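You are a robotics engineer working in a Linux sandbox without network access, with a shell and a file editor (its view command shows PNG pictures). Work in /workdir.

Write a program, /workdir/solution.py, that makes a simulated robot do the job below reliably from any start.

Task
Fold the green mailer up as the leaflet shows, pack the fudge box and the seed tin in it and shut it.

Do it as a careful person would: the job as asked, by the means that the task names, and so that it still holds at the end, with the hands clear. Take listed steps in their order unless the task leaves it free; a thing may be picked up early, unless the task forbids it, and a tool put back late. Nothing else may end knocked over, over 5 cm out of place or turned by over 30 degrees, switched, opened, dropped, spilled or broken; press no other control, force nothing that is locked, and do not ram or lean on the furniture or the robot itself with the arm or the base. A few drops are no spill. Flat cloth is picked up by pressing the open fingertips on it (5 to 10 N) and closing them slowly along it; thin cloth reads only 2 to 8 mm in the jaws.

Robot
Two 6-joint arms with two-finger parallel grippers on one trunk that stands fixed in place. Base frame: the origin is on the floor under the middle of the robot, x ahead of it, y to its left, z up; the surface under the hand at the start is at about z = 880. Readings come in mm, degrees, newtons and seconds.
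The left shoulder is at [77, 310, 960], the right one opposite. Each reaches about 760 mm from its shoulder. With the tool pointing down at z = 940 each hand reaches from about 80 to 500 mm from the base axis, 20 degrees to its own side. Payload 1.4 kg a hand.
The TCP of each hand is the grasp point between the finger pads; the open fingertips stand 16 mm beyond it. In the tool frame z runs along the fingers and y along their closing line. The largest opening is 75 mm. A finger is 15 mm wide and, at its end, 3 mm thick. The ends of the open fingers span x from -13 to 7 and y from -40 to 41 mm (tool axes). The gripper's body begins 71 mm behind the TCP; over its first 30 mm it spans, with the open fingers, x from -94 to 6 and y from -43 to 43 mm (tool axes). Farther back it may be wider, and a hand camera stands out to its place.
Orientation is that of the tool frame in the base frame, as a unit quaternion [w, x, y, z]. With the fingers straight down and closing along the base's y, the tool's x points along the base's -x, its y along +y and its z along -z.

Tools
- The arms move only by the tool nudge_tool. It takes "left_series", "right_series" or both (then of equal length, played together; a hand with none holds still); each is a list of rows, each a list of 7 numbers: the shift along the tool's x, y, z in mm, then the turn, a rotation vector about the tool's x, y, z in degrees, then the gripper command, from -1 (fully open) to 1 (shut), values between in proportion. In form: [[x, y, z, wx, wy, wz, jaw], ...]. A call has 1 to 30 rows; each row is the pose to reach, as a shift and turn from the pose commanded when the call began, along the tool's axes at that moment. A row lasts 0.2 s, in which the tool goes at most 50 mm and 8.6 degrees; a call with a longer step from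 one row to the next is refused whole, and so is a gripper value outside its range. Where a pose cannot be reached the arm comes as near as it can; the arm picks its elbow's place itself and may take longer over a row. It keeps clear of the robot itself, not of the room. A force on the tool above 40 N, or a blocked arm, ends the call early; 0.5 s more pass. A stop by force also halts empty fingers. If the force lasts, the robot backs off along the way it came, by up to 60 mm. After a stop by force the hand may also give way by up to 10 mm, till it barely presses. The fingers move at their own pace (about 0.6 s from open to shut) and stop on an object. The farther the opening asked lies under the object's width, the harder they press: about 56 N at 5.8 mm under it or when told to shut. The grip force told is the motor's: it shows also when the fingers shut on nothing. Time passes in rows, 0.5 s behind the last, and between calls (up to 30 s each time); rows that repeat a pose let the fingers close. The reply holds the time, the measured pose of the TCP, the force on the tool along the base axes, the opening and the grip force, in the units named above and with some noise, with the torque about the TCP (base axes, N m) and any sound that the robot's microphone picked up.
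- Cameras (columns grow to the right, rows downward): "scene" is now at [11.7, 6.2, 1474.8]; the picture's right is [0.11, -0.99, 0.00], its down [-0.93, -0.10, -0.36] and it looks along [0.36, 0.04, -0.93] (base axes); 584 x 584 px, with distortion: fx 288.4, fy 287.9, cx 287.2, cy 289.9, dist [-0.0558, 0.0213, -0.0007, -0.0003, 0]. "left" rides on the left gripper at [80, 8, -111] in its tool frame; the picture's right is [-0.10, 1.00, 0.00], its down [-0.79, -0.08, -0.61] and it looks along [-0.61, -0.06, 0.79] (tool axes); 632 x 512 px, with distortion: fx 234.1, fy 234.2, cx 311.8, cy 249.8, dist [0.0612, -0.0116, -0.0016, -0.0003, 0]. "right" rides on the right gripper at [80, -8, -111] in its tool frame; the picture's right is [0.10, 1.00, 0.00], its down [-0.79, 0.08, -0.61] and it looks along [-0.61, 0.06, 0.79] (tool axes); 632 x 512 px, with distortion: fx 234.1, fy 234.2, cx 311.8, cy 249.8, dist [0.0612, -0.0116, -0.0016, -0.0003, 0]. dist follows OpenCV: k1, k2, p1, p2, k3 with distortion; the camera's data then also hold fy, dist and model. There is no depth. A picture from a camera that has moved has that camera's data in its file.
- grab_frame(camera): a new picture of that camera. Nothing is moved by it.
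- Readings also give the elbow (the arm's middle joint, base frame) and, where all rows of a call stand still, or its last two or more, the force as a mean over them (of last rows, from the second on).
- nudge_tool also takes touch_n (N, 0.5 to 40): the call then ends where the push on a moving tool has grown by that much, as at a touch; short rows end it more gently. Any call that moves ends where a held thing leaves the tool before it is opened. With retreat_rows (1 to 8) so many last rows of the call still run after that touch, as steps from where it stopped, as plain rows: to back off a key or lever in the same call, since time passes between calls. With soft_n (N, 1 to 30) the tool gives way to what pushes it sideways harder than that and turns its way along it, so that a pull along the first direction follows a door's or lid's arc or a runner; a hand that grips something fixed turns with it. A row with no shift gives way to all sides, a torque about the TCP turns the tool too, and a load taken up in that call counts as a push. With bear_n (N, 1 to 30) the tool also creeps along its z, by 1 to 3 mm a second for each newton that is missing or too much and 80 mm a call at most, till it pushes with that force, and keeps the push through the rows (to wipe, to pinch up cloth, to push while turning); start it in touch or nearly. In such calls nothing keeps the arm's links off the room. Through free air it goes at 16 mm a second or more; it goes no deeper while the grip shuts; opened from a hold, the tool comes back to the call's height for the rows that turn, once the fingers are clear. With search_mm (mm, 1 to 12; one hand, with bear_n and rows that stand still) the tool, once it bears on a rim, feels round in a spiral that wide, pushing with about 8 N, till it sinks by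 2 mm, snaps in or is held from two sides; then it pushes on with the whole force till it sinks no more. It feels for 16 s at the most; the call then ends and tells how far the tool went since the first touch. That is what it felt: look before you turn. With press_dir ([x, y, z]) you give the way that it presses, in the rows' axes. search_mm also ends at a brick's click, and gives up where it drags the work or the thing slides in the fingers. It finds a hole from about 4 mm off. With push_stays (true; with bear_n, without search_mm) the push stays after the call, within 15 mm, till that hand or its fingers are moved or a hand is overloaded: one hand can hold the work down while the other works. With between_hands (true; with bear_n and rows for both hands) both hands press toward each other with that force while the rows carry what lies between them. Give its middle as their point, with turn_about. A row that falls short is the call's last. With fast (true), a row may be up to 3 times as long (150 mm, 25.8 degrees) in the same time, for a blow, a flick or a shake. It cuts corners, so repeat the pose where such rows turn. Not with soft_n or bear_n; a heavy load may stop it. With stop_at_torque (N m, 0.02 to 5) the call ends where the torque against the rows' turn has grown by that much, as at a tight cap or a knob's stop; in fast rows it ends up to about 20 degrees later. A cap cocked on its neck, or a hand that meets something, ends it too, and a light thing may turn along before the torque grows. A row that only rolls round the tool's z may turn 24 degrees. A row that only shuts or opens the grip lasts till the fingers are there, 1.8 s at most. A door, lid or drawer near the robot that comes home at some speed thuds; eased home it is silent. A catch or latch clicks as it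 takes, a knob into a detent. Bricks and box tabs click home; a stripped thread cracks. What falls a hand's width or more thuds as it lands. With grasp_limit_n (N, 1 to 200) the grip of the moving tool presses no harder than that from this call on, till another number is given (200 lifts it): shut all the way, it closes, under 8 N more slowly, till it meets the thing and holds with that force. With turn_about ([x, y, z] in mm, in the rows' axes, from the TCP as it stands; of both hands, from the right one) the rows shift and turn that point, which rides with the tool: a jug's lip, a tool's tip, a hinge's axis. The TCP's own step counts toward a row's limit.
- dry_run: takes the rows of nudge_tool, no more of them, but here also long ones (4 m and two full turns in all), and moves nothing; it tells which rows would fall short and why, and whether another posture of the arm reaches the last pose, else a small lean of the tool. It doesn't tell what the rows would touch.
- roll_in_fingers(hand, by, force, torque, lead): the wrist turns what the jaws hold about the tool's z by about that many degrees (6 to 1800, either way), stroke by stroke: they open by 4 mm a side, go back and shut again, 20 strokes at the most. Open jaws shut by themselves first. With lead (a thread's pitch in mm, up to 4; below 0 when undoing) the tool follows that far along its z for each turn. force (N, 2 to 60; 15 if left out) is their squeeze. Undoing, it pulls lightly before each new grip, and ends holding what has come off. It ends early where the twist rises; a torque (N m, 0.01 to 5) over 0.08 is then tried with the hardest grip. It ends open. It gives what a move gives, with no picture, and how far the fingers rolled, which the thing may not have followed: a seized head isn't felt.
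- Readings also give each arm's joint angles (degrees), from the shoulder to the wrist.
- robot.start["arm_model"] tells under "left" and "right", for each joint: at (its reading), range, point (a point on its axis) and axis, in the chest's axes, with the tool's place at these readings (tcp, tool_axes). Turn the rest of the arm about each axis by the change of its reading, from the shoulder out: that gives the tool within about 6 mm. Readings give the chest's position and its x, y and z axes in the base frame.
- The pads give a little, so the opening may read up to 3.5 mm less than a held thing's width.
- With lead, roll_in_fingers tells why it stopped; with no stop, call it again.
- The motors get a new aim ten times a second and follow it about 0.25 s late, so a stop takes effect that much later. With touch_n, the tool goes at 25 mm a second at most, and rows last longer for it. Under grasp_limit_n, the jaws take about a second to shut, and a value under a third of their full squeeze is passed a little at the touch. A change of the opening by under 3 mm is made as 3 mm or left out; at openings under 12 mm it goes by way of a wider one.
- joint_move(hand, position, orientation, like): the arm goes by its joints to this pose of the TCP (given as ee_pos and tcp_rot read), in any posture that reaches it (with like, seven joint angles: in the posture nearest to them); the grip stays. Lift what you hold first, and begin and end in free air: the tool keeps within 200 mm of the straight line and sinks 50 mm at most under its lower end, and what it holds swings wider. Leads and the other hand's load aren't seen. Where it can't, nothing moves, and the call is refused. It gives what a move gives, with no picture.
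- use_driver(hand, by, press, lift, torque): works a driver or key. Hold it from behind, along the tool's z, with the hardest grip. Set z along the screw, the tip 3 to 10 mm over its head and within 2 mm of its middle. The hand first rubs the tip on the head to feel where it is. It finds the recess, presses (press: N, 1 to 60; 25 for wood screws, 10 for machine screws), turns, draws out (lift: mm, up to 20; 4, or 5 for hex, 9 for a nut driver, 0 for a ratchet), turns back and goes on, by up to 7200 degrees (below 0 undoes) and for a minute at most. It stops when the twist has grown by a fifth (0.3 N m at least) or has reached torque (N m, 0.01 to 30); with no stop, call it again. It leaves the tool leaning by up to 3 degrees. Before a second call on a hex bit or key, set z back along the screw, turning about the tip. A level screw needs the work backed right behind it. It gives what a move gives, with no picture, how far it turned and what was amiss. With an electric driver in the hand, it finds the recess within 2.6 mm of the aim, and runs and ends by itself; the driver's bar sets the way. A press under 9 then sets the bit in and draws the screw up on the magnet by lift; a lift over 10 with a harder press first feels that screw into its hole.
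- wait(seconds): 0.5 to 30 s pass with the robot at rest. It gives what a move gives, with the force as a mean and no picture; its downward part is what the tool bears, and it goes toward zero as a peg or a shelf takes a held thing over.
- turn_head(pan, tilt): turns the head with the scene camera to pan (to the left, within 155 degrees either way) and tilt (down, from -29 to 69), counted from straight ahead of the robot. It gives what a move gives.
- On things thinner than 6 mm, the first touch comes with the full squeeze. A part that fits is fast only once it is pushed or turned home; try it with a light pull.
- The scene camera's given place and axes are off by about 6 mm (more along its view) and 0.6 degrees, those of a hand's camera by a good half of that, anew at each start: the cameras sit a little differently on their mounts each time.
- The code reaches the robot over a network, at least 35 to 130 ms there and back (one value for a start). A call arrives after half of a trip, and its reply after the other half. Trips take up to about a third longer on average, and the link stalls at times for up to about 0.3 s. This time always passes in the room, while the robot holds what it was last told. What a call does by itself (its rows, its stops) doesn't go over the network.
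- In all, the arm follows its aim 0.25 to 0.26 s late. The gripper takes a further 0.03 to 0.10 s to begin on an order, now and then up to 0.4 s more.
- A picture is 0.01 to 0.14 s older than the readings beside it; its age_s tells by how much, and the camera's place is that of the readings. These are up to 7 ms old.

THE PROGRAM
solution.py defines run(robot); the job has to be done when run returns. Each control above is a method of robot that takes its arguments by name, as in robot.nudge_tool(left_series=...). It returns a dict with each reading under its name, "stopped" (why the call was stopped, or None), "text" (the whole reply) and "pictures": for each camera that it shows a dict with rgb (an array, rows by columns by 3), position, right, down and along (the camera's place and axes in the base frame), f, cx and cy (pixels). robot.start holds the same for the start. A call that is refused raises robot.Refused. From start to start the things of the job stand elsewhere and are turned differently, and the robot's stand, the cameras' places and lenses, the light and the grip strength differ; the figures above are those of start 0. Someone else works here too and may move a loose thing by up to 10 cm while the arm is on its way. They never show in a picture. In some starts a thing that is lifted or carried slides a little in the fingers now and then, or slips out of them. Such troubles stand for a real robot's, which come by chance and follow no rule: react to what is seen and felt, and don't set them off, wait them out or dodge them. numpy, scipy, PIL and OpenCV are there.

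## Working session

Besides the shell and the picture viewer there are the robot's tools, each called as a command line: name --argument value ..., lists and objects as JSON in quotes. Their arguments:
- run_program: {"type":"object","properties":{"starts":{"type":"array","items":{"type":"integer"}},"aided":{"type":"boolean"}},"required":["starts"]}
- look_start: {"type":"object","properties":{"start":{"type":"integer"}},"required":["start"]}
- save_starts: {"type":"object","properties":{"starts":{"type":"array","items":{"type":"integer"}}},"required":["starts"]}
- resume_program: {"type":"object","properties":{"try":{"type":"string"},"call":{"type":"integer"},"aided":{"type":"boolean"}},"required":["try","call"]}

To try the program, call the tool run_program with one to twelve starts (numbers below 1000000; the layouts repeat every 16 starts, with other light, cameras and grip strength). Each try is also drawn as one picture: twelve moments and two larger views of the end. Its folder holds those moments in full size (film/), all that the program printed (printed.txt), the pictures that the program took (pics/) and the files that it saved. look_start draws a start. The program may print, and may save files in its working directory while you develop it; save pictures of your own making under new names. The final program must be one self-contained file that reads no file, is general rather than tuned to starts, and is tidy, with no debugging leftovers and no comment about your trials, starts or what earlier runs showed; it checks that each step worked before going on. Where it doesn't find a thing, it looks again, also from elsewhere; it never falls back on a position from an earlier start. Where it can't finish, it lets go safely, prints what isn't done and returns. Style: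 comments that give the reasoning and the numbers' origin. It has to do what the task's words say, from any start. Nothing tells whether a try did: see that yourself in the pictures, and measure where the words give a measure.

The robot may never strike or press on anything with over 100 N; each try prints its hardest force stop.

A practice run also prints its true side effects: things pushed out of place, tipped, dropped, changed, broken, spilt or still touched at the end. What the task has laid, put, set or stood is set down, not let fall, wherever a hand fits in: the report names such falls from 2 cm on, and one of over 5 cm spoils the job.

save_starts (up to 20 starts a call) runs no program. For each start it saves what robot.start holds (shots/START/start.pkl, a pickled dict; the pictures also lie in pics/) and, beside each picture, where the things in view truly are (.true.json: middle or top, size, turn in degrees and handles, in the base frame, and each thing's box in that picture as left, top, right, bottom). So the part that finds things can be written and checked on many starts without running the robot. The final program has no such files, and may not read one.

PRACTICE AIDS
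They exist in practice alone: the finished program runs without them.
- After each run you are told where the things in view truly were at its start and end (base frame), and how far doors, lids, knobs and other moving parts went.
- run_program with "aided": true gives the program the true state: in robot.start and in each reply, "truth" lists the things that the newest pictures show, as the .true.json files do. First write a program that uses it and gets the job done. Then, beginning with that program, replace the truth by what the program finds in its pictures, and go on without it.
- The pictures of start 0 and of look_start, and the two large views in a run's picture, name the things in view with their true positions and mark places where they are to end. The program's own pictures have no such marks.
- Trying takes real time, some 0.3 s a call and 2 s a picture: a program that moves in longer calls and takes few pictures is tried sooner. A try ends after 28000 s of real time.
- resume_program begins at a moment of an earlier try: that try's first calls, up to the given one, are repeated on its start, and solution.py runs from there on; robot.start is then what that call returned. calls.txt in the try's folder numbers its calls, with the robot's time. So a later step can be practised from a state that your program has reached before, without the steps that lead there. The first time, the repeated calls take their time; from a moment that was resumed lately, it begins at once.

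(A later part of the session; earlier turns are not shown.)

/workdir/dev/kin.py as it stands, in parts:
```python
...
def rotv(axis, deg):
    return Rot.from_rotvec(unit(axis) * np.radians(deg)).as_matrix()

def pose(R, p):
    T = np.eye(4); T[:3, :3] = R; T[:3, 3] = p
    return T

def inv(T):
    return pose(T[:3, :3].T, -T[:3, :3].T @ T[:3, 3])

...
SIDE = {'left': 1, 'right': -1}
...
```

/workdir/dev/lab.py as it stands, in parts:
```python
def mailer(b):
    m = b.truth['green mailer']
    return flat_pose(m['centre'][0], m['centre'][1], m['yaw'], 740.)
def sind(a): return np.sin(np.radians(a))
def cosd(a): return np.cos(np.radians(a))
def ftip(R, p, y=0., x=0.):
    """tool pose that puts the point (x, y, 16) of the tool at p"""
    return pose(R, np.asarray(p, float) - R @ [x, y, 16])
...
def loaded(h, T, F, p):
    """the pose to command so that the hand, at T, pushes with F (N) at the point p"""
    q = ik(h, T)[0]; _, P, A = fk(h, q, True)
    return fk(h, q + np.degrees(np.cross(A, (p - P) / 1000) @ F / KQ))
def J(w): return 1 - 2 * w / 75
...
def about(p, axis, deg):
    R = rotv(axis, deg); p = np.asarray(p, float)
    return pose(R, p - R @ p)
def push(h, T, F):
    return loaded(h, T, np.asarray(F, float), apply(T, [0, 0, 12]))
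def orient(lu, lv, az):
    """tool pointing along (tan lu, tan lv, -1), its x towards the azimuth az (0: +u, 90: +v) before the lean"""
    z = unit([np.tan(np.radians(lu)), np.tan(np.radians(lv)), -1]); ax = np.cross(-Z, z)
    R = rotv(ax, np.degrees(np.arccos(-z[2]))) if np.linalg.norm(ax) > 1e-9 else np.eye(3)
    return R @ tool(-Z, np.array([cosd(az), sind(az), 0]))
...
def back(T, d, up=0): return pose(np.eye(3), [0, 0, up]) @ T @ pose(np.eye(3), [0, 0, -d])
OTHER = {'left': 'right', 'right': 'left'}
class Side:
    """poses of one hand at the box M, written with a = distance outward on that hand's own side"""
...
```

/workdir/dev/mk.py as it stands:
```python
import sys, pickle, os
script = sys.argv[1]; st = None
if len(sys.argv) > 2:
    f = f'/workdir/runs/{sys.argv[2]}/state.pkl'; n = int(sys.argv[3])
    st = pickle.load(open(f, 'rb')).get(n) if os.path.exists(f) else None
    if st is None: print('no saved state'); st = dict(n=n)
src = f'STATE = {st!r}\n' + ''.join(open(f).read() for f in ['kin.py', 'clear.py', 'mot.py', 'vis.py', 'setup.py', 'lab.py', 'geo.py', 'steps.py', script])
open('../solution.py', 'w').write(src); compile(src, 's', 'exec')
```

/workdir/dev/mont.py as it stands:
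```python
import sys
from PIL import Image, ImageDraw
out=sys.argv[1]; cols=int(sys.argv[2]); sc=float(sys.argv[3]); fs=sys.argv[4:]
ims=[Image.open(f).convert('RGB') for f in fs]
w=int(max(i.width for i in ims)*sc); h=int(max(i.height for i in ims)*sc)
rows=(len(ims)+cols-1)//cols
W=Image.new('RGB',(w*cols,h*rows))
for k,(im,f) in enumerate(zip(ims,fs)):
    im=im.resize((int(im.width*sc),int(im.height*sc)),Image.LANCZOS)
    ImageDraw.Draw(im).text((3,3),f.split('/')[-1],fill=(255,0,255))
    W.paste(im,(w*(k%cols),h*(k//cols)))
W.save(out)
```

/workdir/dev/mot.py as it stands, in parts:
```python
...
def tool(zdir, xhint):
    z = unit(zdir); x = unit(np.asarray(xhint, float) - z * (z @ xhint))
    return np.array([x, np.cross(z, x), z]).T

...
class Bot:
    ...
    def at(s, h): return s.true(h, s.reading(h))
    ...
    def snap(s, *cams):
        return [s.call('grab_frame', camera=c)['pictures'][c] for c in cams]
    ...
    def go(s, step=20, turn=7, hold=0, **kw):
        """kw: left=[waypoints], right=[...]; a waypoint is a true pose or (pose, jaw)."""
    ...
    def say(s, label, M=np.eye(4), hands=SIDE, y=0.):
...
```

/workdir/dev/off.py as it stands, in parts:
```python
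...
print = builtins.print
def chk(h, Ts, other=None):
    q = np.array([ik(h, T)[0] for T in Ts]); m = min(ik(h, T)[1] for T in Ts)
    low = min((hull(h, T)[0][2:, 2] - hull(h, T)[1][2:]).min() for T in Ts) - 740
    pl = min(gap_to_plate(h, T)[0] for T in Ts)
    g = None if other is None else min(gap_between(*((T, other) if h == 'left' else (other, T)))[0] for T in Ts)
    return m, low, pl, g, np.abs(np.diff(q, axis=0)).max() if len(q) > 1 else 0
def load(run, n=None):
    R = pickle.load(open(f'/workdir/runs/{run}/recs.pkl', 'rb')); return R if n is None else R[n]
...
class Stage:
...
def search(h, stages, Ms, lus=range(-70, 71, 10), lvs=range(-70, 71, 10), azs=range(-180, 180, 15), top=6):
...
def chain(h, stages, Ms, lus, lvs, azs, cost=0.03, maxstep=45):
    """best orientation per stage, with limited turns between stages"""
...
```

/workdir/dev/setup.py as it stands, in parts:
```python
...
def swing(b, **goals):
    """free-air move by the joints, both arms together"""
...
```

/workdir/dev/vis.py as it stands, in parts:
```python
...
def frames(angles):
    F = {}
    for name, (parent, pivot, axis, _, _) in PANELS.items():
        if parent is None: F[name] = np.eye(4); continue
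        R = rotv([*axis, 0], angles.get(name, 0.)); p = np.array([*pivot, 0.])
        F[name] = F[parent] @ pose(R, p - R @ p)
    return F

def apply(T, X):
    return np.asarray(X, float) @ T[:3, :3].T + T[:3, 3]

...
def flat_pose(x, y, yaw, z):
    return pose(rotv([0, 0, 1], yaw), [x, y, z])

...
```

```bash
cd /workdir/dev; cat > p8.py <<'E'
exec(open('off.py').read()); exec(open('steps.py').read())
Ms=[flat_pose(390,100,-90,740),flat_pose(390,170,-90,740)]
def stages(h,sg,hold):
    out=[]; s=-SIDE[h]; c='L' if h=='left' else 'R'; name=('front' if sg<0 else 'back')+' ear '+c
    O=Side(OTHER[h],np.eye(4))(*hold)
    for th,r in ((-18,85),(-18,47),(30,47),(70,47),(110,47),(145,47)):
        d = np.array([cosd(th), -sg * sind(th), 0]); n = np.array([sind(th), sg * cosd(th), 0]); p=np.array([105, sg * 68.5, 31]) + r * d + 7 * n
        a={'front':84,'back':76,'wing L':19,name:max(th,0)}
        if sg<0: a['back ear '+c]=77
        out.append(Stage([s*p[0],p[1],p[2]],a,(name,),other=O))
    return out
for hold in (([72,-68,28],(20,6,180)),([78,-68,35],(35,0,180))):
  print(hold,[chk(h,[Side(h,M)(*hold) for M in Ms])[:3] for h in SIDE])
  print('front ear R'); search('right',stages('right',-1,hold),Ms,range(-60,1,10),range(-30,31,10),range(-180,180,15),top=4)
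  print('front ear L'); search('left',stages('left',-1,hold),Ms,range(0,61,10),range(-30,31,10),range(-180,180,15),top=4)
print('back ear R'); chain('right',stages('right',1,hold),Ms,range(-60,1,10),range(-10,51,10),range(-180,180,15))
print('back ear L'); chain('left',stages('left',1,hold),Ms,range(0,61,10),range(-10,51,10),range(-180,180,15))
E
time python3 p8.py
```

```text
([72, -68, 28], (20, 6, 180)) [(np.float64(32.76237245762445), np.float64(50.93906329492961), np.float64(121.74891805196154)), (np.float64(61.52372003133547), np.float64(50.93906329492961), np.float64(121.7489180519616))]
front ear R
(29, -50, 0, -30) camera:33@4 finger:28@4 rack:31@5
(28, -50, 0, -15) camera:28@5 finger:27@5
(28, -50, -10, 30) camera:33@4 finger:28@5 plate:32@0
(28, -50, -10, 15) camera:27@5 finger:30@4
front ear L
(28, 40, 0, -15) rack:31@4 finger:27@5
(27, 40, 0, 0) rack:31@5 finger:27@5
(27, 40, 0, -30) rack:28@5 finger:27@4 plate:30@0
(27, 40, -10, 15) joint:31@5 rack:27@5 finger:29@5
([78, -68, 35], (35, 0, 180)) [(np.float64(23.598314226182666), np.float64(55.86354204649217), np.float64(132.0)), (np.float64(57.011879599714135), np.float64(55.86354204649217), np.float64(132.0))]
front ear R
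(32, -30, 0, -15) rack:40@5 finger:31@5 arm:36@5
(32, -30, 0, -30) rack:39@4 finger:31@5 plate:42@0 arm:38@5
(31, -30, -10, 15) rack:38@4 finger:31@4 arm:39@5
(31, -30, -10, 0) rack:36@4 finger:30@4 arm:40@5
front ear L
(31, 30, 0, -150) rack:30@3 finger:31@5 plate:42@0 arm:38@5
(30, 30, 0, -15) rack:33@5 finger:29@5
(30, 20, 0, -15) rack:36@5 finger:31@4 arm:29@5
(28, 40, 0, -15) rack:31@4 finger:27@5
back ear R
0 (-50, 30, 30) 45 joint
1 (-50, 30, 30) 35 rack
2 (-50, 30, 30) 32 finger
3 (-40, 20, 30) 32 finger
4 (-40, 20, 30) 31 rack
5 (-40, 20, 30) 32 finger
back ear L
0 (30, 20, -15) 44 camera
1 (30, 20, -15) 32 rack
2 (30, 20, -15) 32 finger
3 (30, 20, -15) 32 finger
4 (30, 20, -15) 32 finger
5 (30, 30, -15) 29 rack
real	0m19.593s
user	0m19.733s
sys	0m0.060s
```

```bash
cd /workdir/dev; cat >> p8.py <<'E'
E
python3 - <<'E'
src=open('p8.py').read().split('for hold in')[0]; exec(src)
hold=([75,-68,30],(28,3,180))
for h,lus in (('right',range(-60,-9,5)),('left',range(10,61,5))):
    print(h); search(h,stages(h,1,hold)+stages(h,-1,hold),Ms,lus,range(0,31,5),range(-180,180,15),top=5)
E
```

```text
right
(17, -55, 0, 30) joint:28@0 camera:26@10 finger:19@11 rack:16@5 plate:19@6
(15, -50, 15, 15) joint:20@6 rack:14@1 finger:15@11 plate:15@6
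(14, -55, 10, 15) joint:23@6 camera:20@5 finger:17@11 rack:14@1 plate:17@6
(13, -50, 5, 30) rack:16@1 finger:18@11 plate:12@6
(13, -50, 0, 30) rack:12@1 finger:21@11 plate:19@6
left
(17, 35, 15, 0) camera:22@1 finger:16@11 rack:17@5 plate:27@6
(16, 45, 15, 15) joint:20@5 rack:20@5 finger:16@11 camera:18@1 plate:23@6
(16, 30, 15, 0) camera:20@0 finger:15@11 rack:16@5 plate:25@6
(15, 45, 15, 0) rack:15@5 finger:16@11
(15, 45, 10, 15) joint:23@5 rack:15@5 finger:19@11 camera:16@1
```

```bash
cd /workdir/dev; cat > steps.py <<'E'

PINCH = (28, 3, 180); SPOT = [75, -68, 30]
def pinch(b, h, M, other={}):
    H = Side(h, M)
    swing(b, **{h: (H([105, -71, 88], PINCH), J(40))}, **other)
    b.go(**{h: [H(SPOT, PINCH), H(SPOT, PINCH, w=0)]}, step=25, hold=2); b.say('pinched', M, [h])
EARS = {('left', 1): (30, 22, -15), ('left', -1): (35, 0, -15), ('right', 1): (45, 25, 150), ('right', -1): (40, 0, 195)}
def ear_pose(H, sg, th, r=47, off=7, F=0.):
    d = np.array([cosd(th), -sg * sind(th), 0]); n = np.array([sind(th), sg * cosd(th), 0])
    return H(np.array([105, sg * 68.5, 31]) + r * d + off * n, EARS[H.h, sg], -F * n)
def ears(b, h, M, hold=5):
    H = Side(h, M); E = lambda *a, **k: ear_pose(H, *a, **k)
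    swing(b, **{h: (H([215, 30, 50], EARS[h, 1]), 1)})
    for sg in (1, -1):
        b.go(**{h: [E(sg, -18, 88), E(sg, -18)] + [E(sg, t, F=1) for t in range(5, 146, 20)]}, step=45, turn=8, hold=hold); b.say('ear', M, [h])
        b.go(**{h: [E(sg, t) for t in (120, 95, 70)] + [H([190, -20, 45], EARS[h, -1])]}, step=45, turn=8); b.say('released', M, [h])
class Wall:
    def __init__(s, h, M): s.H = Side(h, M)
    def one(s, c, lam, F=(0, 0), w=0.): return s.H([c[0], -15, c[1]], rotv(V, -lam) @ orient(0, 12, -90), [F[0], 0, F[1]], w=w)
    def jaws(s, I, O, F):
        I, O = np.array(I, float), np.array(O, float)
        return s.one((I + O) / 2, np.degrees(np.arctan2(I[1] - O[1], O[0] - I[0])), F, np.linalg.norm(I - O))
def raise_side(b, h, M, roll=7, z=6, press=8):
    W = Wall(h, M); o = OTHER[h]
    A = b.at(o); A[2, 3] += 1
    swing(b, **{h: W.one((268, z + 30), 52)})
    b.go(**{h: [W.one((265, z), 52)], o: [M @ about([108 * SIDE[h], 0, 0], V, roll * SIDE[h]) @ inv(M) @ A]}, step=30, hold=1); b.say('rolled', M)
    b.go(**{h: [W.one((222, z), 52)]})
    arc = lambda t, r=112: (108.4 + r * cosd(t) + 4 * sind(t), 1.5 + r * sind(t) - 4 * cosd(t))
    b.go(**{o: [loaded(o, A, [0, 0, -press], A[:3, 3])], h: [W.one(arc(t), 52 - max(t - 70, 0) / 4, (-sind(t), cosd(t))) for t in (12 + z / 3, 28, 42, 56, 70, 85, 98)]}, step=30); b.say('side up', M, [h])
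    b.go(**{h: [W.jaws((73, 100), (118, 56), (-1.5, -1))]}, step=12); b.say('half', M, [h])
def roll_over(b, h, M):
    W = Wall(h, M)
    for I, O, F in (((60, 76), (111, 43), (0, -2)), ((60, 60), (111, 33), (0, -2)), ((63, 45), (110, 25), (0, -2)), ((80, 26), (110, 19), (0, -1))):
        stop = b.go(**{h: [W.jaws(I, O, F)]}, step=12); b.say(f'roll {I}', M, [h])
        if b.ang.get(h + ' inner wall', 0) - b.ang.get(h + ' wall top', 0) > 55: b.snap(h); return
    b.snap(h)
    b.go(**{h: [W.one((105, 20), 0, w=11)]}, step=8, hold=1); b.say('closed', M, [h])
    b.go(**{h: [W.one((105, 20), 0, w=0)]}, hold=2); b.say('squeezed', M, [h]); b.snap(h)
    b.go(**{h: [W.one((100, 20), 0, w=40)]}, hold=2); b.say('opened', M, [h]); b.snap(h)
E
cat > e25.py <<'E'

def run(robot):
    b = Bot(robot); M = mailer(b); K = Side('left', M); H = Side('right', M)
    b.go(right=[H([72, -68, 28], (20, 6, 180), w=40)] * 2 + [H([95, -73, 90], (20, 6, 180)), H([170, -60, 110], (30, 6, 180))], left=[K([170, -40, 100], (40, 10, -105))], step=40)
    pinch(b, 'left', M); b.go(left=[push('left', K(SPOT, PINCH), [0, 0, -6])]); M = mailer(b)
    ears(b, 'right', M); M = mailer(b)
    raise_side(b, 'right', M, 13, 28); M = mailer(b); K = Side('left', M); EAR = (0, 35, -85)
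    b.go(left=[K(SPOT, PINCH, w=40)] * 2 + [K([105, -71, 90], PINCH)], step=40); b.say('let go', M)
    swing(b, left=K([112, 5, 100], EAR, w=40)); b.loud = True
    b.go(left=[K([112, 34, 51], EAR), K([107, 34, 51], EAR, w=0)], hold=2); b.say('ear pinched', M)
    b.go(left=[K([105, 22, 43], EAR, [0, 0, -3]), K([105, 21, 41], EAR, [0, 0, -9])], step=8, hold=1); b.say('upright', M); b.loud = False
    b.snap('scene'); b.say('seen', M, [])
    roll_over(b, 'right', mailer(b))
E
python3 mk.py e25.py 030_start0 192
```

```text
(no output)
```

resume_program --try "030_start0" --call 192 --aided true

```text
start 0: the program ran to its end; ended at 307 s after 29 calls; force stops 0; side effects: gift box right front ear is still touched; gift box left back ear is still touched; picture: runs/031_start0/film.png
truly, at the start (base frame, mm): green mailer middle [352.0, 92.0, 741.0], turned -76.0 degrees; fudge box middle [465.0, -228.0, 759.0], turned 94.0 degrees; green mailer inside top [356.0, 93.0, 743.0], turned -76.0 degrees; seed tin middle [565.0, -226.0, 758.0], turned 87.0 degrees; coffee bean beaker middle [390.0, -600.0, 920.0], turned 90.0 degrees; sponge middle [535.0, -505.0, 896.0]; green mailer left inner wall middle [299.0, 298.0, 741.0], turned to 0.0 degrees (shut 90.0, open 0.0); green mailer left wall top middle [308.0, 263.0, 741.0], turned to 0.0 degrees (shut 90.0, open 0.0); green mailer left outer wall middle [317.0, 229.0, 741.0], turned to 0.0 degrees (shut 90.0, open 0.0); green mailer left back ear middle [413.0, 247.0, 741.0], turned to 0.0 degrees (shut 90.0, open 0.0); green mailer left front ear middle [224.0, 198.0, 741.0], turned to -0.0 degrees (shut 90.0, open 0.0); green mailer left lid wing middle [513.0, 259.0, 741.0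], turned to 0.0 degrees (shut 90.0, open 0.0); gift board middle [515.0, -227.0, 744.0], turned 91.0 degrees
truly, at the end (base frame, mm): green mailer middle [417.0, 107.0, 743.0], turned -81.0 degrees; fudge box middle [465.0, -228.0, 759.0], turned 94.0 degrees; green mailer inside top [420.0, 108.0, 744.0], turned -81.0 degrees; seed tin middle [565.0, -226.0, 758.0], turned 87.0 degrees; green mailer right front ear middle [393.0, -10.0, 779.0], turned to 75.2 degrees (shut 90.0, open 0.0); green mailer left back ear middle [443.0, 221.0, 778.0], turned to 84.3 degrees (shut 90.0, open 0.0); green mailer right outer wall middle [439.0, -32.0, 747.0], turned to 4.6 degrees (shut 90.0, open 0.0); green mailer left front ear middle [357.0, 212.0, 776.0], turned to 75.3 degrees (shut 90.0, open 0.0); green mailer left outer wall middle [394.0, 247.0, 742.0], turned to 0.8 degrees (shut 90.0, open 0.0); green mailer right back ear middle [480.0, -1.0, 781.0], turned to 65.8 degrees (shut 90.0, open 0.0); green mailer right wall top middle [444.0, -66.0, 752.0], turned to 24.2 degrees (shut 90.0, open 0.0); green mailer left wall top middle [389.0, 282.0, 742.0], turned to 0.1 degrees (shut 90.0, open 0.0); green mailer left lid wing middle [482.0, 241.0, 871.0], turned to 19.0 degrees (shut 90.0, open 0.0); green mailer front wall middle [346.0, 97.0, 775.0], turned to 82.0 degrees (shut 90.0, open 0.0); green mailer right inner wall middle [449.0, -97.0, 769.0], turned to -1.0 degrees (shut 90.0, open 0.0); green mailer left inner wall middle [383.0, 317.0, 742.0], turned to 0.1 degrees (shut 90.0, open 0.0)
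truly, parts that move: green mailer left inner wall turns from 90 (shut) to 0 (open) degrees: 0 at the start, -0.1 to 0.1 on the way, 0.1 at the end; green mailer left wall top turns from 90 (shut) to 0 (open) degrees: 0 at the start, -0.1 to 0.1 on the way, 0.1 at the end; green mailer left outer wall turns from 90 (shut) to 0 (open) degrees: 0 at the start, 0 to 12.5 on the way, 0.8 at the end; green mailer left back ear turns from 90 (shut) to 0 (open) degrees: 0 at the start, -12.8 to 132.9 on the way, 84.3 at the end; green mailer left front ear turns from 90 (shut) to 0 (open) degrees: -0 at the start, -0.8 to 143.2 on the way, 75.3 at the end; green mailer left lid wing turns from 90 (shut) to 0 (open) degrees: 0 at the start, 0 to 19.5 on the way, 19 at the end; green mailer right wall top turns from 90 (shut) to 0 (open) degrees: -0.1 at the start, -0.1 to 24.4 on the way, 24.2 at the end; green mailer right inner wall turns from 90 (shut) to 0 (open) degrees: 0.5 at the start, -1.3 to 0.5 on the way, -1 at the end
```

```bash
/workdir/dev/lg
```

```text
/workdir/runs/031_start0
[195 269.4] pinched l:[-74.  -67.6  30. ] d[-1.  -0.4 -0. ] F[-1 -2  1] w2.2 M[391, 109, 742] -92.0 0 BW=75.1 FW=87.5 LBE=70.2 LFE=75.9
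[198 275.6] ear r:[72.8 38.6 32.7] d[-3.8 -0.2  1. ] F[ 3 -2  2] w0.0 M[391, 114, 742] -90.0 0 BW=73.2 FW=88.2 LBE=70.2 LFE=75.9 RBE=126.7
[199 278.2] released r:[191.7 -20.5  45.5] d[-1.7  0.5 -0.5] F[ 0 -1  0] w0.0 M[391, 114, 742] -90.0 0 BW=73.2 FW=88.2 LBE=70.2 LFE=75.9 RBE=66.3
[200 282.0] ear r:[ 72.8 -37.4  30.6] d[-3.5 -1.5  0.9] F[2 1 2] w0.0 M[391, 114, 742] -90.0 0 BW=73.2 FW=88.3 LBE=70.2 LFE=75.9 RBE=66.3 RFE=140.9
[201 283.6] released r:[191.4 -20.7  43. ] d[-1.4  0.7  2. ] F[-1  3 -1] w0.0 M[391, 113, 742] -90.0 0 BW=73.2 FW=88.3 LBE=70.2 LFE=75.9 RBE=66.3 RFE=74.4
[203 286.8] rolled l:[-83.3 -66.1  36.8] d[ 1.1 -0.6  0.3] F[0 0 4] w2.2 r:[266.9 -16.9  28.1] d[-1.9  1.9 -0.1] F[ 1 -1  2] w0.0 M[390, 116, 765] -91.0 12 BW=73.2 FW=88.1 LBE=70.0 LFE=75.7 LOW=12.5 RFE=74.4
[205 290.1] side up r:[ 96.9 -15.5 114.7] d[-1.5  0.3 -0.5] F[ 1 -3  0] w0.0 M[390, 112, 742] -91.0 0 FW=87.9 LBE=70.0 LFE=75.7 RBE=66.2 RFE=74.4 ROW=2.2 RWT=24.4
[206 291.3] half r:[ 96.3 -16.7  79.8] d[-1.7  1.  -1.7] F[0 0 3] w63.1 M[390, 112, 742] -91.0 0 FW=88.0 LBE=70.0 LFE=75.7 RBE=66.2 RFE=74.4 ROW=2.2 RWT=24.4
[207 292.7] let go l:[-105.1  -71.7   87.5] d[0.1 0.7 2.5] F[ 0  0 -2] w40.1 r:[ 95.9 -14.   79. ] d[-2.   0.9 -0.9] F[ 1 -1  2] w63.1 M[391, 112, 741] -91.0 0 BW=73.2 FW=86.7 LBE=70.0 LFE=75.7 RBE=66.2 RFE=75.1 ROW=2.3 RWT=24.4
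[209 296.5] ear pinched l:[-108.4   32.6   49.7] d[1.4 1.4 1.3] F[-2 -1  1] w2.0 r:[ 95.9 -13.8  78.8] d[-2.1  0.7 -0.6] F[ 1 -1  1] w63.1 M[410, 108, 745] -83.0 2 BW=74.3 FW=83.8 LBE=86.4 LFE=75.3 LLW=19.0 RBE=65.9 RFE=78.3 ROW=4.6 RWT=24.2
   near l 6 finger/back ear L:-2@2 finger/front ear L:-2@5
[210 298.3] upright l:[-107.3   28.3   45.1] d[ -1.1 -26.  -15.4] F[-1 -5 18] w2.0 r:[ 95.9 -13.8  78.7] d[-2.1  0.7 -0.5] F[ 2 -1  2] w63.1 M[410, 108, 744] -83.0 2 BW=77.5 FW=83.4 LBE=86.5 LFE=75.3 LLW=19.0 RBE=65.9 RFE=80.0 ROW=4.6 RWT=24.2
[211 298.3] seen M[410, 108, 744] -83.0 2 BW=77.5 FW=83.4 LBE=86.5 LFE=75.3 LLW=19.0 RBE=65.9 RFE=80.0 ROW=4.6 RWT=24.2
[212 299.8] roll (60, 76) r:[ 89.2 -17.3  56.6] d[-0.6  0.8 -0.8] F[ 3 -5  1] w60.2 M[416, 105, 743] -81.0 1 FW=83.9 LBE=83.8 LFE=75.3 LLW=19.0 RBE=65.9 RFE=82.4 ROW=4.6 RWT=24.2
[213 301.3] roll (60, 60) r:[ 89.4 -16.9  44. ] d[-0.9  0.3 -0.8] F[0 0 2] w57.1 M[417, 105, 743] -80.0 1 FW=83.8 LBE=83.5 LFE=75.3 LLW=19.0 RBE=65.9 RFE=82.9 ROW=4.6 RWT=24.2
[214 302.1] roll (63, 45) r:[ 90.6 -16.5  32.5] d[-1.2 -0.2 -0.5] F[ 1 -2  2] w51.2 M[417, 105, 743] -80.0 1 FW=83.2 LBE=83.3 LFE=75.3 LLW=19.0 RBE=65.9 RFE=84.7 ROW=4.6 RWT=24.2
[215 303.1] roll (80, 26) r:[ 97.7 -15.8  21.9] d[-1.6  0.  -0.6] F[ 2 -3  2] w31.3 M[417, 105, 743] -80.0 1 FW=81.9 LBE=83.2 LFE=75.3 LLW=19.0 RBE=65.9 RFE=87.7 ROW=4.6 RWT=24.2
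[217 304.4] closed r:[107.  -15.5  20.6] d[-2.   0.5 -0.6] F[ 3 -4  1] w11.2 M[417, 106, 743] -81.0 1 FW=81.8 LBE=83.8 LFE=75.3 LLW=19.0 RBE=65.9 RFE=86.2 ROW=4.6 RWT=24.2
[218 305.8] squeezed r:[108.3 -16.5  20. ] d[-3.3  1.5 -0. ] F[-2  2  2] w2.0 M[416, 108, 743] -81.0 1 FW=82.0 LBE=84.4 LFE=75.3 LLW=19.0 RBE=65.9 RFE=87.2 ROW=4.6 RWT=24.2
[220 307.1] opened r:[102.5 -15.5  20.2] d[-2.5  0.5 -0.2] F[ 1 -2  0] w40.1 M[417, 107, 743] -81.0 1 FW=82.0 LBE=84.3 LFE=75.3 LLW=19.0 RBE=65.8 RFE=75.2 ROW=4.6 RWT=24.2
```

```bash
cd /workdir/dev; python3 - <<'E'
exec(open('off.py').read())
R=load('031_start0')
for n in (208,209,210,212,215):
    r=R[n]; t={x['name']:x for x in r['truth']}; m=t['green mailer']; M=flat_pose(*m['centre'][:2],m['yaw'],740)
    T=inv(M)@at(r,'left'); print(n, m['centre'],m['yaw'],m['tilt'],(T@[0,0,16,1])[:3], 'z',(100*T[:3,2]).round(), 'y',(100*T[:3,1]).round(), 'pitch', round(np.degrees(np.arctan2(T[1,2],-T[2,2])),1), r['left_force'], r['left_ft_torque'])
    for k in ('green mailer left back ear','green mailer left front ear','green mailer back wall'):
        if k in t: print('    ',k[13:],apply(inv(M),t[k]['centre']),t[k]['now'], apply(inv(M),t[k]['pivot']))
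E
cd ..; ls runs/031_start0/pics; python3 dev/mont.py v/a.png 2 1 runs/031_start0/pics/*scene.png $(ls runs/031_start0/pics/*right.png | head -1)
```

```text
208 [391.0, 112.0, 741.0] -91.0 0 [-111.2    2.6   97.5] z [  1.  57. -82.] y [-100.   -7.   -5.] pitch 34.9 [2.4, -0.3, -1.9] [0.0, 0.0, -0.05]
     left back ear [-115.9   48.    40. ] 70.0 [-105.3   75.2   33. ]
     left front ear [-112.3  -40.    34. ] 75.7 [-104.8  -69.8   35. ]
209 [410.0, 108.0, 745.0] -83.0 2 [-109.2   28.    49.7] z [  8.  57. -82.] y [-100.    7.   -5.] pitch 34.6 [-1.1, 1.7, 0.7] [0.03, 0.0, -0.02]
     left back ear [-108.1   46.5   40. ] 86.4 [-105.6   75.4   34. ]
     left front ear [-113.8  -40.4   36. ] 75.3 [-106.3  -69.6   35. ]
     back wall [-0.8 75.7 37. ] 74.3 [ 0.1 66.5  5. ]
210 [410.0, 108.0, 744.0] -83.0 2 [-108.8   23.6   45.1] z [  7.  60. -79.] y [-100.    7.   -4.] pitch 37.1 [-5.1, 1.3, 18.4] [0.19, -0.52, 0.0]
     left back ear [-107.4   44.4   39. ] 86.5 [-104.7   74.3   34. ]
     left front ear [-112.8  -40.6   36. ] 75.3 [-105.3  -69.7   35. ]
     back wall [-0.  73.6 36. ] 77.5 [ 0.1 66.5  4. ]
212 [416.0, 105.0, 743.0] -81.0 1 [-111.8   22.3   45. ] z [ 10.  60. -79.] y [-99.  10.  -4.] pitch 37.2 [-2.9, 0.8, 15.3] [0.18, -0.55, -0.01]
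     left back ear [-109.5   43.7   38. ] 83.8 [-106.    72.5   34. ]
     left front ear [-112.9  -41.8   36. ] 75.3 [-105.3  -70.4   35. ]
215 [417.0, 105.0, 743.0] -80.0 1 [-111.6   23.5   44.9] z [ 11.  60. -79.] y [-99.  12.  -4.] pitch 37.1 [-2.7, 0.0, 14.7] [0.19, -0.47, -0.06]
     left back ear [-108.9   44.6   38. ] 83.2 [-104.7   74.3   34. ]
     left front ear [-113.  -42.   36.] 75.3 [-104.9  -70.9   34. ]
267_scene.json
267_scene.png
272_right.json
272_right.png
275_right.json
275_right.png
277_right.json
277_right.png
```

View /workdir/v/a.png

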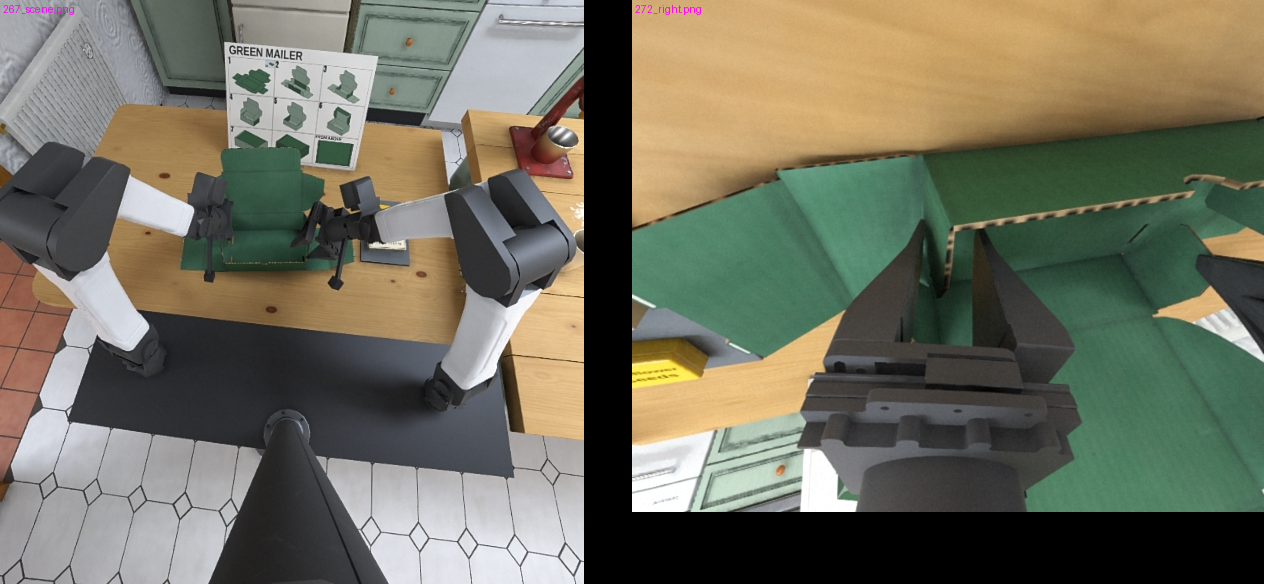

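```bash
cd /workdir/dev; python3 - <<'E'
s=open('steps.py').read()
a=s.index('def ear_pose'); c=s.index('class Wall')
s=s[:a]+'''def ear_pose(H, sg, th, wall, r=47, off=7, F=0.):
    d = np.array([cosd(th), -sg * sind(th), 0]); n = np.array([sind(th), sg * cosd(th), 0]); T = about([0, sg * 66.5, 1.5], U, sg * (wall - 90))
    return H(apply(T, np.array([105, sg * 66.5, 28]) + r * d + off * n), EARS[H.h, sg], -F * T[:3, :3] @ n)
def ears(b, h, M, hold=7):
    H = Side(h, M)
    swing(b, **{h: (H([215, 30, 50], EARS[h, 1]), 1)})
    for sg in (1, -1):
        E = lambda t, *a, **k: ear_pose(H, sg, t, 73 if sg > 0 else 88, *a, **k)
        b.go(**{h: [E(-18, 88), E(-18)] + [E(t, F=1 + t / 160) for t in range(5, 166, 20)]}, step=45, turn=8, hold=hold); b.say('ear', M, [h])
        b.go(**{h: [E(t) for t in (135, 105, 75)] + [H([190, -20, 45], EARS[h, -1])]}, step=45, turn=8); b.say('released', M, [h])
def ear_grip(h, M, wall, ear, r=44, up=0., lean=38, out=0.):
    c = 'L' if h == 'left' else 'R'; s = -SIDE[h]; F = frames({'back': wall, 'back ear ' + c: ear})['back ear ' + c]
    R = tool([-s * sind(lean), -cosd(lean), 0], np.array([s, 0, 0.]))
    return M @ pose(np.eye(3), [0, 0, 1.45]) @ F @ back(ftip(R, [s * (105 + r), 66.5 + 44, out]), up)
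'''+s[c:]
s=s.replace("A = b.at(o); A[2, 3] += 1\n","A = b.at(o); A[2, 3] += 1; A0 = A; A = M @ about([0, -66.5, 1.5], U, 10) @ inv(M) @ A\n")
s=s.replace("b.go(**{h: [W.jaws((73, 100), (118, 56), (-1.5, -1))]}, step=12); b.say('half', M, [h])","b.go(**{h: [W.jaws((73, 100), (118, 56), (-1.5, -1))], o: [loaded(o, M @ about([0, -66.5, 1.5], U, -4) @ inv(M) @ A0, [0, 0, -5], A[:3, 3])]}, step=12); b.say('half', M, [h])")
open('steps.py','w').write(s)
E
cat > e26.py <<'E'

def run(robot):
    b = Bot(robot); M = mailer(b)
    ears(b, 'right', M); M = mailer(b)
    raise_side(b, 'right', M, 11, 28); M = mailer(b); K = Side('left', M)
    if b.ang['right outer wall'] < 60: return
    b.go(left=[K(SPOT, PINCH, w=40)] * 2 + [K([105, -71, 90], PINCH)], step=40); b.say('let go', M); M = mailer(b)
    bw, e = b.ang['back wall'], b.ang['left back ear']; G = lambda *a, **k: ear_grip('left', M, *a, **k)
    swing(b, left=(G(bw, e, up=55), J(35))); b.loud = True
    b.go(left=[G(bw, e), (G(bw, e), 1)], hold=2); b.say('ear pinched', M)
    b.go(left=[G(90, e), push('left', G(91, e), [0, 0, -6])], step=8, turn=5, hold=1); b.say('upright', M); b.loud = False
    b.snap('scene'); b.say('seen', M, [])
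    roll_over(b, 'right', mailer(b))
E
python3 mk.py e26.py 031_start0 196
```

```text
(no output)
```

resume_program --try "031_start0" --call 196 --aided true

```text
start 0: the program ran to its end; ended at 310 s after 25 calls; force stops 0; side effects: gift box left back ear is still touched; gift box right inner is still touched; gift box flap is still touched; picture: runs/032_start0/film.png
truly, at the start (base frame, mm): green mailer middle [352.0, 92.0, 741.0], turned -76.0 degrees; fudge box middle [465.0, -228.0, 759.0], turned 94.0 degrees; green mailer inside top [356.0, 93.0, 743.0], turned -76.0 degrees; seed tin middle [565.0, -226.0, 758.0], turned 87.0 degrees; coffee bean beaker middle [390.0, -600.0, 920.0], turned 90.0 degrees; sponge middle [535.0, -505.0, 896.0]; green mailer left inner wall middle [299.0, 298.0, 741.0], turned to 0.0 degrees (shut 90.0, open 0.0); green mailer left wall top middle [308.0, 263.0, 741.0], turned to 0.0 degrees (shut 90.0, open 0.0); green mailer left outer wall middle [317.0, 229.0, 741.0], turned to 0.0 degrees (shut 90.0, open 0.0); green mailer left back ear middle [413.0, 247.0, 741.0], turned to 0.0 degrees (shut 90.0, open 0.0); green mailer left front ear middle [224.0, 198.0, 741.0], turned to -0.0 degrees (shut 90.0, open 0.0); green mailer left lid wing middle [513.0, 259.0, 741.0], turned to 0.0 degrees (shut 90.0, open 0.0); gift board middle [515.0, -227.0, 744.0], turned 91.0 degrees
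truly, at the end (base frame, mm): green mailer middle [389.0, 117.0, 741.0], turned -93.0 degrees; fudge box middle [465.0, -228.0, 759.0], turned 94.0 degrees; green mailer inside top [393.0, 117.0, 743.0], turned -93.0 degrees; seed tin middle [565.0, -226.0, 758.0], turned 87.0 degrees; green mailer right inner wall middle [385.0, 30.0, 778.0], turned to 57.8 degrees (shut 90.0, open 0.0); green mailer right outer wall middle [384.0, 8.0, 774.0], turned to 88.8 degrees (shut 90.0, open 0.0); green mailer right front ear middle [345.0, 14.0, 775.0], turned to 89.4 degrees (shut 90.0, open 0.0); green mailer right wall top middle [384.0, 11.0, 806.0], turned to 94.1 degrees (shut 90.0, open 0.0); green mailer left back ear middle [433.0, 228.0, 773.0], turned to 73.5 degrees (shut 90.0, open 0.0); green mailer left front ear middle [355.0, 232.0, 775.0], turned to 75.6 degrees (shut 90.0, open 0.0); green mailer right back ear middle [420.0, 10.0, 773.0], turned to 89.5 degrees (shut 90.0, open 0.0); green mailer left outer wall middle [397.0, 258.0, 742.0], turned to 0.2 degrees (shut 90.0, open 0.0); green mailer left wall top middle [399.0, 294.0, 742.0], turned to 0.0 degrees (shut 90.0, open 0.0); green mailer left lid wing middle [460.0, 234.0, 873.0], turned to 13.4 degrees (shut 90.0, open 0.0); green mailer left inner wall middle [401.0, 329.0, 742.0], turned to -0.1 degrees (shut 90.0, open 0.0); green mailer front wall middle [320.0, 121.0, 774.0], turned to 85.3 degrees (shut 90.0, open 0.0)
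truly, parts that move: green mailer left inner wall turns from 90 (shut) to 0 (open) degrees: 0 at the start, -0.1 to 0 on the way, -0.1 at the end; green mailer left wall top turns from 90 (shut) to 0 (open) degrees: 0 at the start, -0.1 to 0 on the way, 0 at the end; green mailer left outer wall turns from 90 (shut) to 0 (open) degrees: 0 at the start, 0 to 10.4 on the way, 0.2 at the end; green mailer left back ear turns from 90 (shut) to 0 (open) degrees: 0 at the start, 0 to 73.5 on the way, 73.5 at the end; green mailer left front ear turns from 90 (shut) to 0 (open) degrees: -0 at the start, -0 to 76 on the way, 75.6 at the end; green mailer left lid wing turns from 90 (shut) to 0 (open) degrees: 0 at the start, 0 to 19 on the way, 13.4 at the end; green mailer right front ear turns from 90 (shut) to 0 (open) degrees: -0.7 at the start, -0.7 to 157.2 on the way, 89.4 at the end; green mailer front wall turns from 90 (shut) to 0 (open) degrees: 84.8 at the start, 77.9 to 91.7 on the way, 85.3 at the end
```

```bash
/workdir/dev/lg
```

```text
/workdir/runs/032_start0
[198 276.1] ear r:[64.7 60.5 34.7] d[-3.2  0.6  0.7] F[ 2 -2  2] w0.0 M[391, 113, 741] -91.0 0 BW=63.9 FW=88.1 LBE=70.2 LFE=75.9 RBE=150.2
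[199 278.8] released r:[191.7 -20.1  45.8] d[-1.7  0.1 -0.8] F[ 0 -2  1] w0.0 M[391, 113, 742] -91.0 0 BW=63.9 FW=88.1 LBE=70.2 LFE=75.9 RBE=80.7
[200 283.2] ear r:[ 65.8 -49.9  26.6] d[-4.9 -6.3  1.7] F[1 5 0] w0.0 M[390, 112, 742] -91.0 0 BW=63.9 FW=88.1 LBE=70.2 LFE=75.9 RBE=80.6 RFE=157.2
[201 284.8] released r:[191.1 -19.9  43.6] d[-1.1 -0.1  1.4] F[-1  2 -1] w0.0 M[390, 112, 742] -91.0 0 BW=63.9 FW=88.1 LBE=70.2 LFE=75.9 RBE=80.6 RFE=85.5
[203 288.0] rolled l:[-80.6 -71.2  35.3] d[-0.1 -0.4  0.4] F[-2  1  7] w2.2 r:[266.7 -17.7  28.8] d[-1.7  2.7 -0.8] F[1 1 2] w0.0 M[390, 114, 761] -91.0 10 BW=63.9 FW=78.2 LBE=70.0 LFE=75.7 LOW=10.4 RFE=85.5
[205 291.5] side up r:[ 97.8 -16.2 113.6] d[-2.4  1.   0.7] F[ 4 -3  1] w0.0 M[390, 112, 742] -91.0 0 FW=77.9 LBE=70.0 LFE=75.7 RBE=91.7 RFE=91.1 RIW=6.7 ROW=90.6 RWT=7.6
[206 292.7] half r:[ 93.3 -13.8  82.4] d[ 1.3 -1.8 -4.2] F[1 2 4] w63.1 M[390, 112, 741] -91.0 0 FW=91.7 LBE=70.0 LFE=75.7 RBE=95.1 RFE=90.2 RIW=16.2 ROW=90.4 RWT=29.0
[207 294.1] let go l:[-105.2  -71.5   87.7] d[0.2 0.5 2.3] F[ 0  1 -2] w40.1 r:[ 93.3 -13.9  82.2] d[ 1.2 -1.7 -4. ] F[1 1 4] w63.1 M[390, 113, 741] -91.0 0 BW=64.0 FW=87.4 LBE=70.0 LFE=75.7 RBE=95.2 RFE=90.0 RIW=15.3 ROW=90.4 RWT=29.1
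   near l 6 rack/wing L:-6@5 finger/back ear L:0@5
[209 298.1] ear pinched l:[-121.3   48.3   58.7] d[1.2 0.3 0.5] F[-1 -5  0] w2.0 r:[ 94.6 -14.4  81.5] d[ 1.  -1.3 -3.3] F[2 0 3] w63.1 M[390, 115, 742] -93.0 0 FW=87.3 LBE=71.8 LFE=75.6 LLW=13.4 RBE=94.9 RFE=90.0 RIW=14.8 ROW=90.4 RWT=28.0
   near l 10 finger/back ear L:-1@2 finger/front ear L:0@8
[210 300.7] upright l:[-121.4   23.5   42.1] d[ -1.3 -12.1  -6.1] F[-3 -1  4] w2.0 r:[ 94.8 -14.7  81.2] d[ 0.8 -0.9 -3. ] F[1 1 4] w63.1 M[390, 116, 741] -93.0 0 LBE=72.9 LFE=75.6 LLW=13.4 RBE=90.0 RFE=90.0 RIW=14.0 ROW=90.4 RWT=28.4
[211 300.7] seen M[390, 116, 741] -93.0 0 LBE=72.9 LFE=75.6 LLW=13.4 RBE=90.0 RFE=90.0 RIW=14.0 ROW=90.4 RWT=28.4
[212 302.0] roll (60, 76) r:[ 85.7 -12.4  59.9] d[ 3.5 -4.  -4.2] F[ 3 -2  3] w60.2 M[390, 116, 741] -93.0 0 LBE=72.9 LFE=75.6 LLW=13.4 RBE=90.0 RFE=90.0 RIW=15.9 ROW=90.4 RWT=63.2
[213 303.3] roll (60, 60) r:[ 85.8 -12.9  46.4] d[ 3.3 -3.6 -3.2] F[ 2 -1  2] w57.1 M[390, 116, 741] -93.0 0 FW=86.2 LBE=72.9 LFE=75.6 LLW=13.4 RBE=90.0 RFE=90.0 RIW=14.6 ROW=90.4 RWT=84.1
[214 304.6] roll (63, 45) r:[ 86.3 -13.9  36.6] d[ 3.6 -2.6 -4.6] F[ 3 -2  4] w51.3 M[390, 116, 741] -93.0 0 FW=86.0 LBE=72.9 LFE=75.6 LLW=13.4 RBE=90.0 RFE=90.0 RIW=15.3 ROW=90.4 RWT=98.7
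[215 306.1] roll (80, 26) r:[ 93.7 -14.3  24.6] d[ 2.6 -1.4 -3.2] F[ 4 -3  4] w30.8 M[389, 117, 741] -93.0 0 FW=86.0 LBE=73.3 LFE=75.6 LLW=13.4 RBE=89.9 RFE=90.0 RIW=50.6 ROW=90.3 RWT=99.0
[217 307.6] closed r:[ 97.9 -14.5  23.4] d[ 7.1 -0.5 -3.4] F[ 6 -3  4] w20.9 M[389, 117, 742] -93.0 0 FW=85.8 LBE=73.5 LFE=75.6 LLW=13.4 RBE=89.6 RFE=89.5 RIW=65.4 ROW=89.1 RWT=96.6
[218 308.8] squeezed r:[ 98.  -14.5  23.4] d[ 7.  -0.5 -3.4] F[ 5 -3  4] w20.7 M[389, 117, 742] -93.0 0 FW=85.8 LBE=73.5 LFE=75.6 LLW=13.4 RBE=89.6 RFE=89.5 RIW=66.9 ROW=89.1 RWT=95.4
[220 310.1] opened r:[ 96.4 -14.7  20.9] d[ 3.6 -0.3 -0.9] F[ 4 -3  1] w39.8 M[389, 117, 741] -93.0 0 FW=85.3 LBE=73.5 LFE=75.6 LLW=13.4 RBE=89.5 RFE=89.4 RIW=57.8 ROW=88.8 RWT=94.1
```

```bash
cd /workdir/dev; python3 - <<'E'
exec(open('off.py').read())
R=load('032_start0')
for n in (215,217,218,220):
    r=R[n]; t={x['name']:x for x in r['truth']}; m=t['green mailer']; M=flat_pose(*m['centre'][:2],m['yaw'],740)
    T=inv(M)@at(r,'right'); w=r['right_width']; print(n, (T@[0,w/2,16,1])[:3],(T@[0,-w/2,16,1])[:3], 'z',(100*T[:3,2]).round(), r['right_force'], r['right_ft_torque'], w, r['right_finger_force'])
    for k in ('green mailer right inner wall','green mailer right wall top'):
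        if k in t: print('    ',k[13:],apply(inv(M),t[k]['centre']),t[k]['now'], apply(inv(M),t[k]['pivot']))
E
cd ..; ls runs/032_start0/pics; python3 - <<'E'
from PIL import Image
import glob
fs=sorted(glob.glob('/workdir/runs/032_start0/pics/*right.png'))
W=Image.new('RGB',(1400,600))
for i,f in enumerate(fs[1:3]): W.paste(Image.open(f).crop((170,120,450,360)).resize((700,600),Image.LANCZOS),(700*i,0))
W.save('/workdir/v/a.png')
E
```

```text
215 [ 79.7 -13.   28.3] [109.6 -13.4  20.9] z [-23.  21. -95.] [-2.9, -3.7, 3.5] [0.04, 0.07, 0.03] 30.8 1.9
     right inner wall [85.1  0.5 38. ] 50.6 [101.1   0.3  65. ]
     right wall top [104.1   0.4  66. ] 99.0 [108.1   0.7  67. ]
217 [ 88.4 -13.4  23.9] [109.3 -13.6  23. ] z [ -4.  21. -98.] [-3.1, -5.8, 3.8] [0.96, -0.09, 0.03] 20.9 55.5
     right inner wall [92.1 -0.2 36. ] 65.4 [102.1   0.3  66. ]
     right wall top [105.1   0.5  66. ] 96.6 [109.1   0.7  67. ]
218 [ 88.6 -13.4  23.9] [109.3 -13.5  23. ] z [ -4.  21. -98.] [-3.6, -4.6, 4.1] [0.93, -0.05, 0.09] 20.7 54.6
     right inner wall [92.1 -0.2 36. ] 66.9 [102.1   0.3  66. ]
     right wall top [105.1   0.5  66. ] 95.4 [109.2  -0.3  67. ]
220 [ 77.4 -13.4  21.4] [117.2 -13.9  20.5] z [ -2.  21. -98.] [-3.1, -3.5, 1.2] [0.11, 0.03, 0.02] 39.8 0.2
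     right inner wall [87.1  0.6 38. ] 57.8 [102.1   0.3  66. ]
     right wall top [106.1   0.6  66. ] 94.1 [109.2  -0.3  66. ]
268_scene.json
268_scene.png
273_right.json
273_right.png
276_right.json
276_right.png
278_right.json
278_right.png
```

View /workdir/v/a.png

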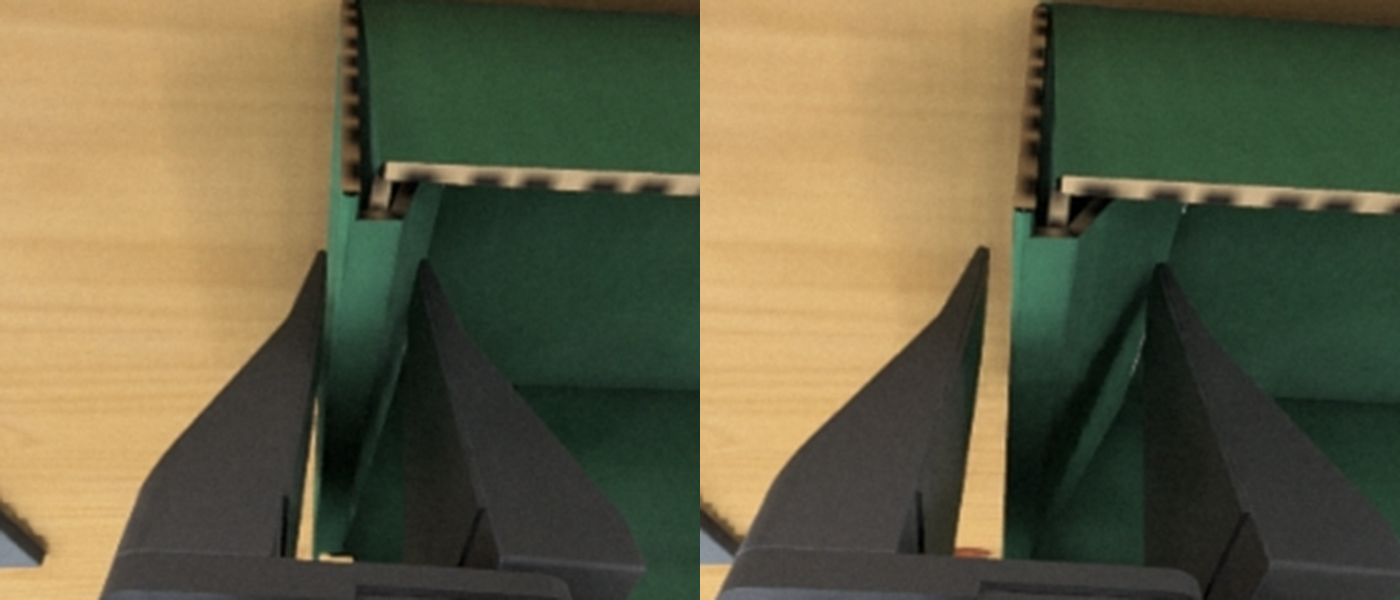

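```bash
cd /workdir/dev; cat > e27.py <<'E'

def run(robot):
    b = Bot(robot); M = mailer(b); h = 'right'; W = Wall(h, M)
    for I, O, F in (((55, 38), (110, 22), (0, -1)), ((72, 17), (111, 13), (0, 0))):
        b.go(**{h: [W.jaws(I, O, F)]}, step=12); b.say(f'roll {I}', M, [h])
    for k in range(4):
        b.go(**{h: [W.one((99 + k, 11), -2, w=30)]}, hold=1); b.say('open', M, [h])
        b.go(**{h: [W.one((101 + k, 11), 0, w=0)]}, hold=4); b.say('squeezed', M, [h]); print('   ', b.r['right_ft_torque'], b.r['right_finger_force'])
        if b.r['right_width'] < 12: break
    b.snap(h)
    b.go(**{h: [W.one((105, 11), 0, w=0)]}, hold=1); b.say('centred', M, [h])
    b.go(**{h: [W.one((100, 14), 0, w=40)]}, hold=3); b.say('opened', M, [h]); b.snap(h)
E
python3 mk.py e27.py 032_start0 213
```

```text
(no output)
```

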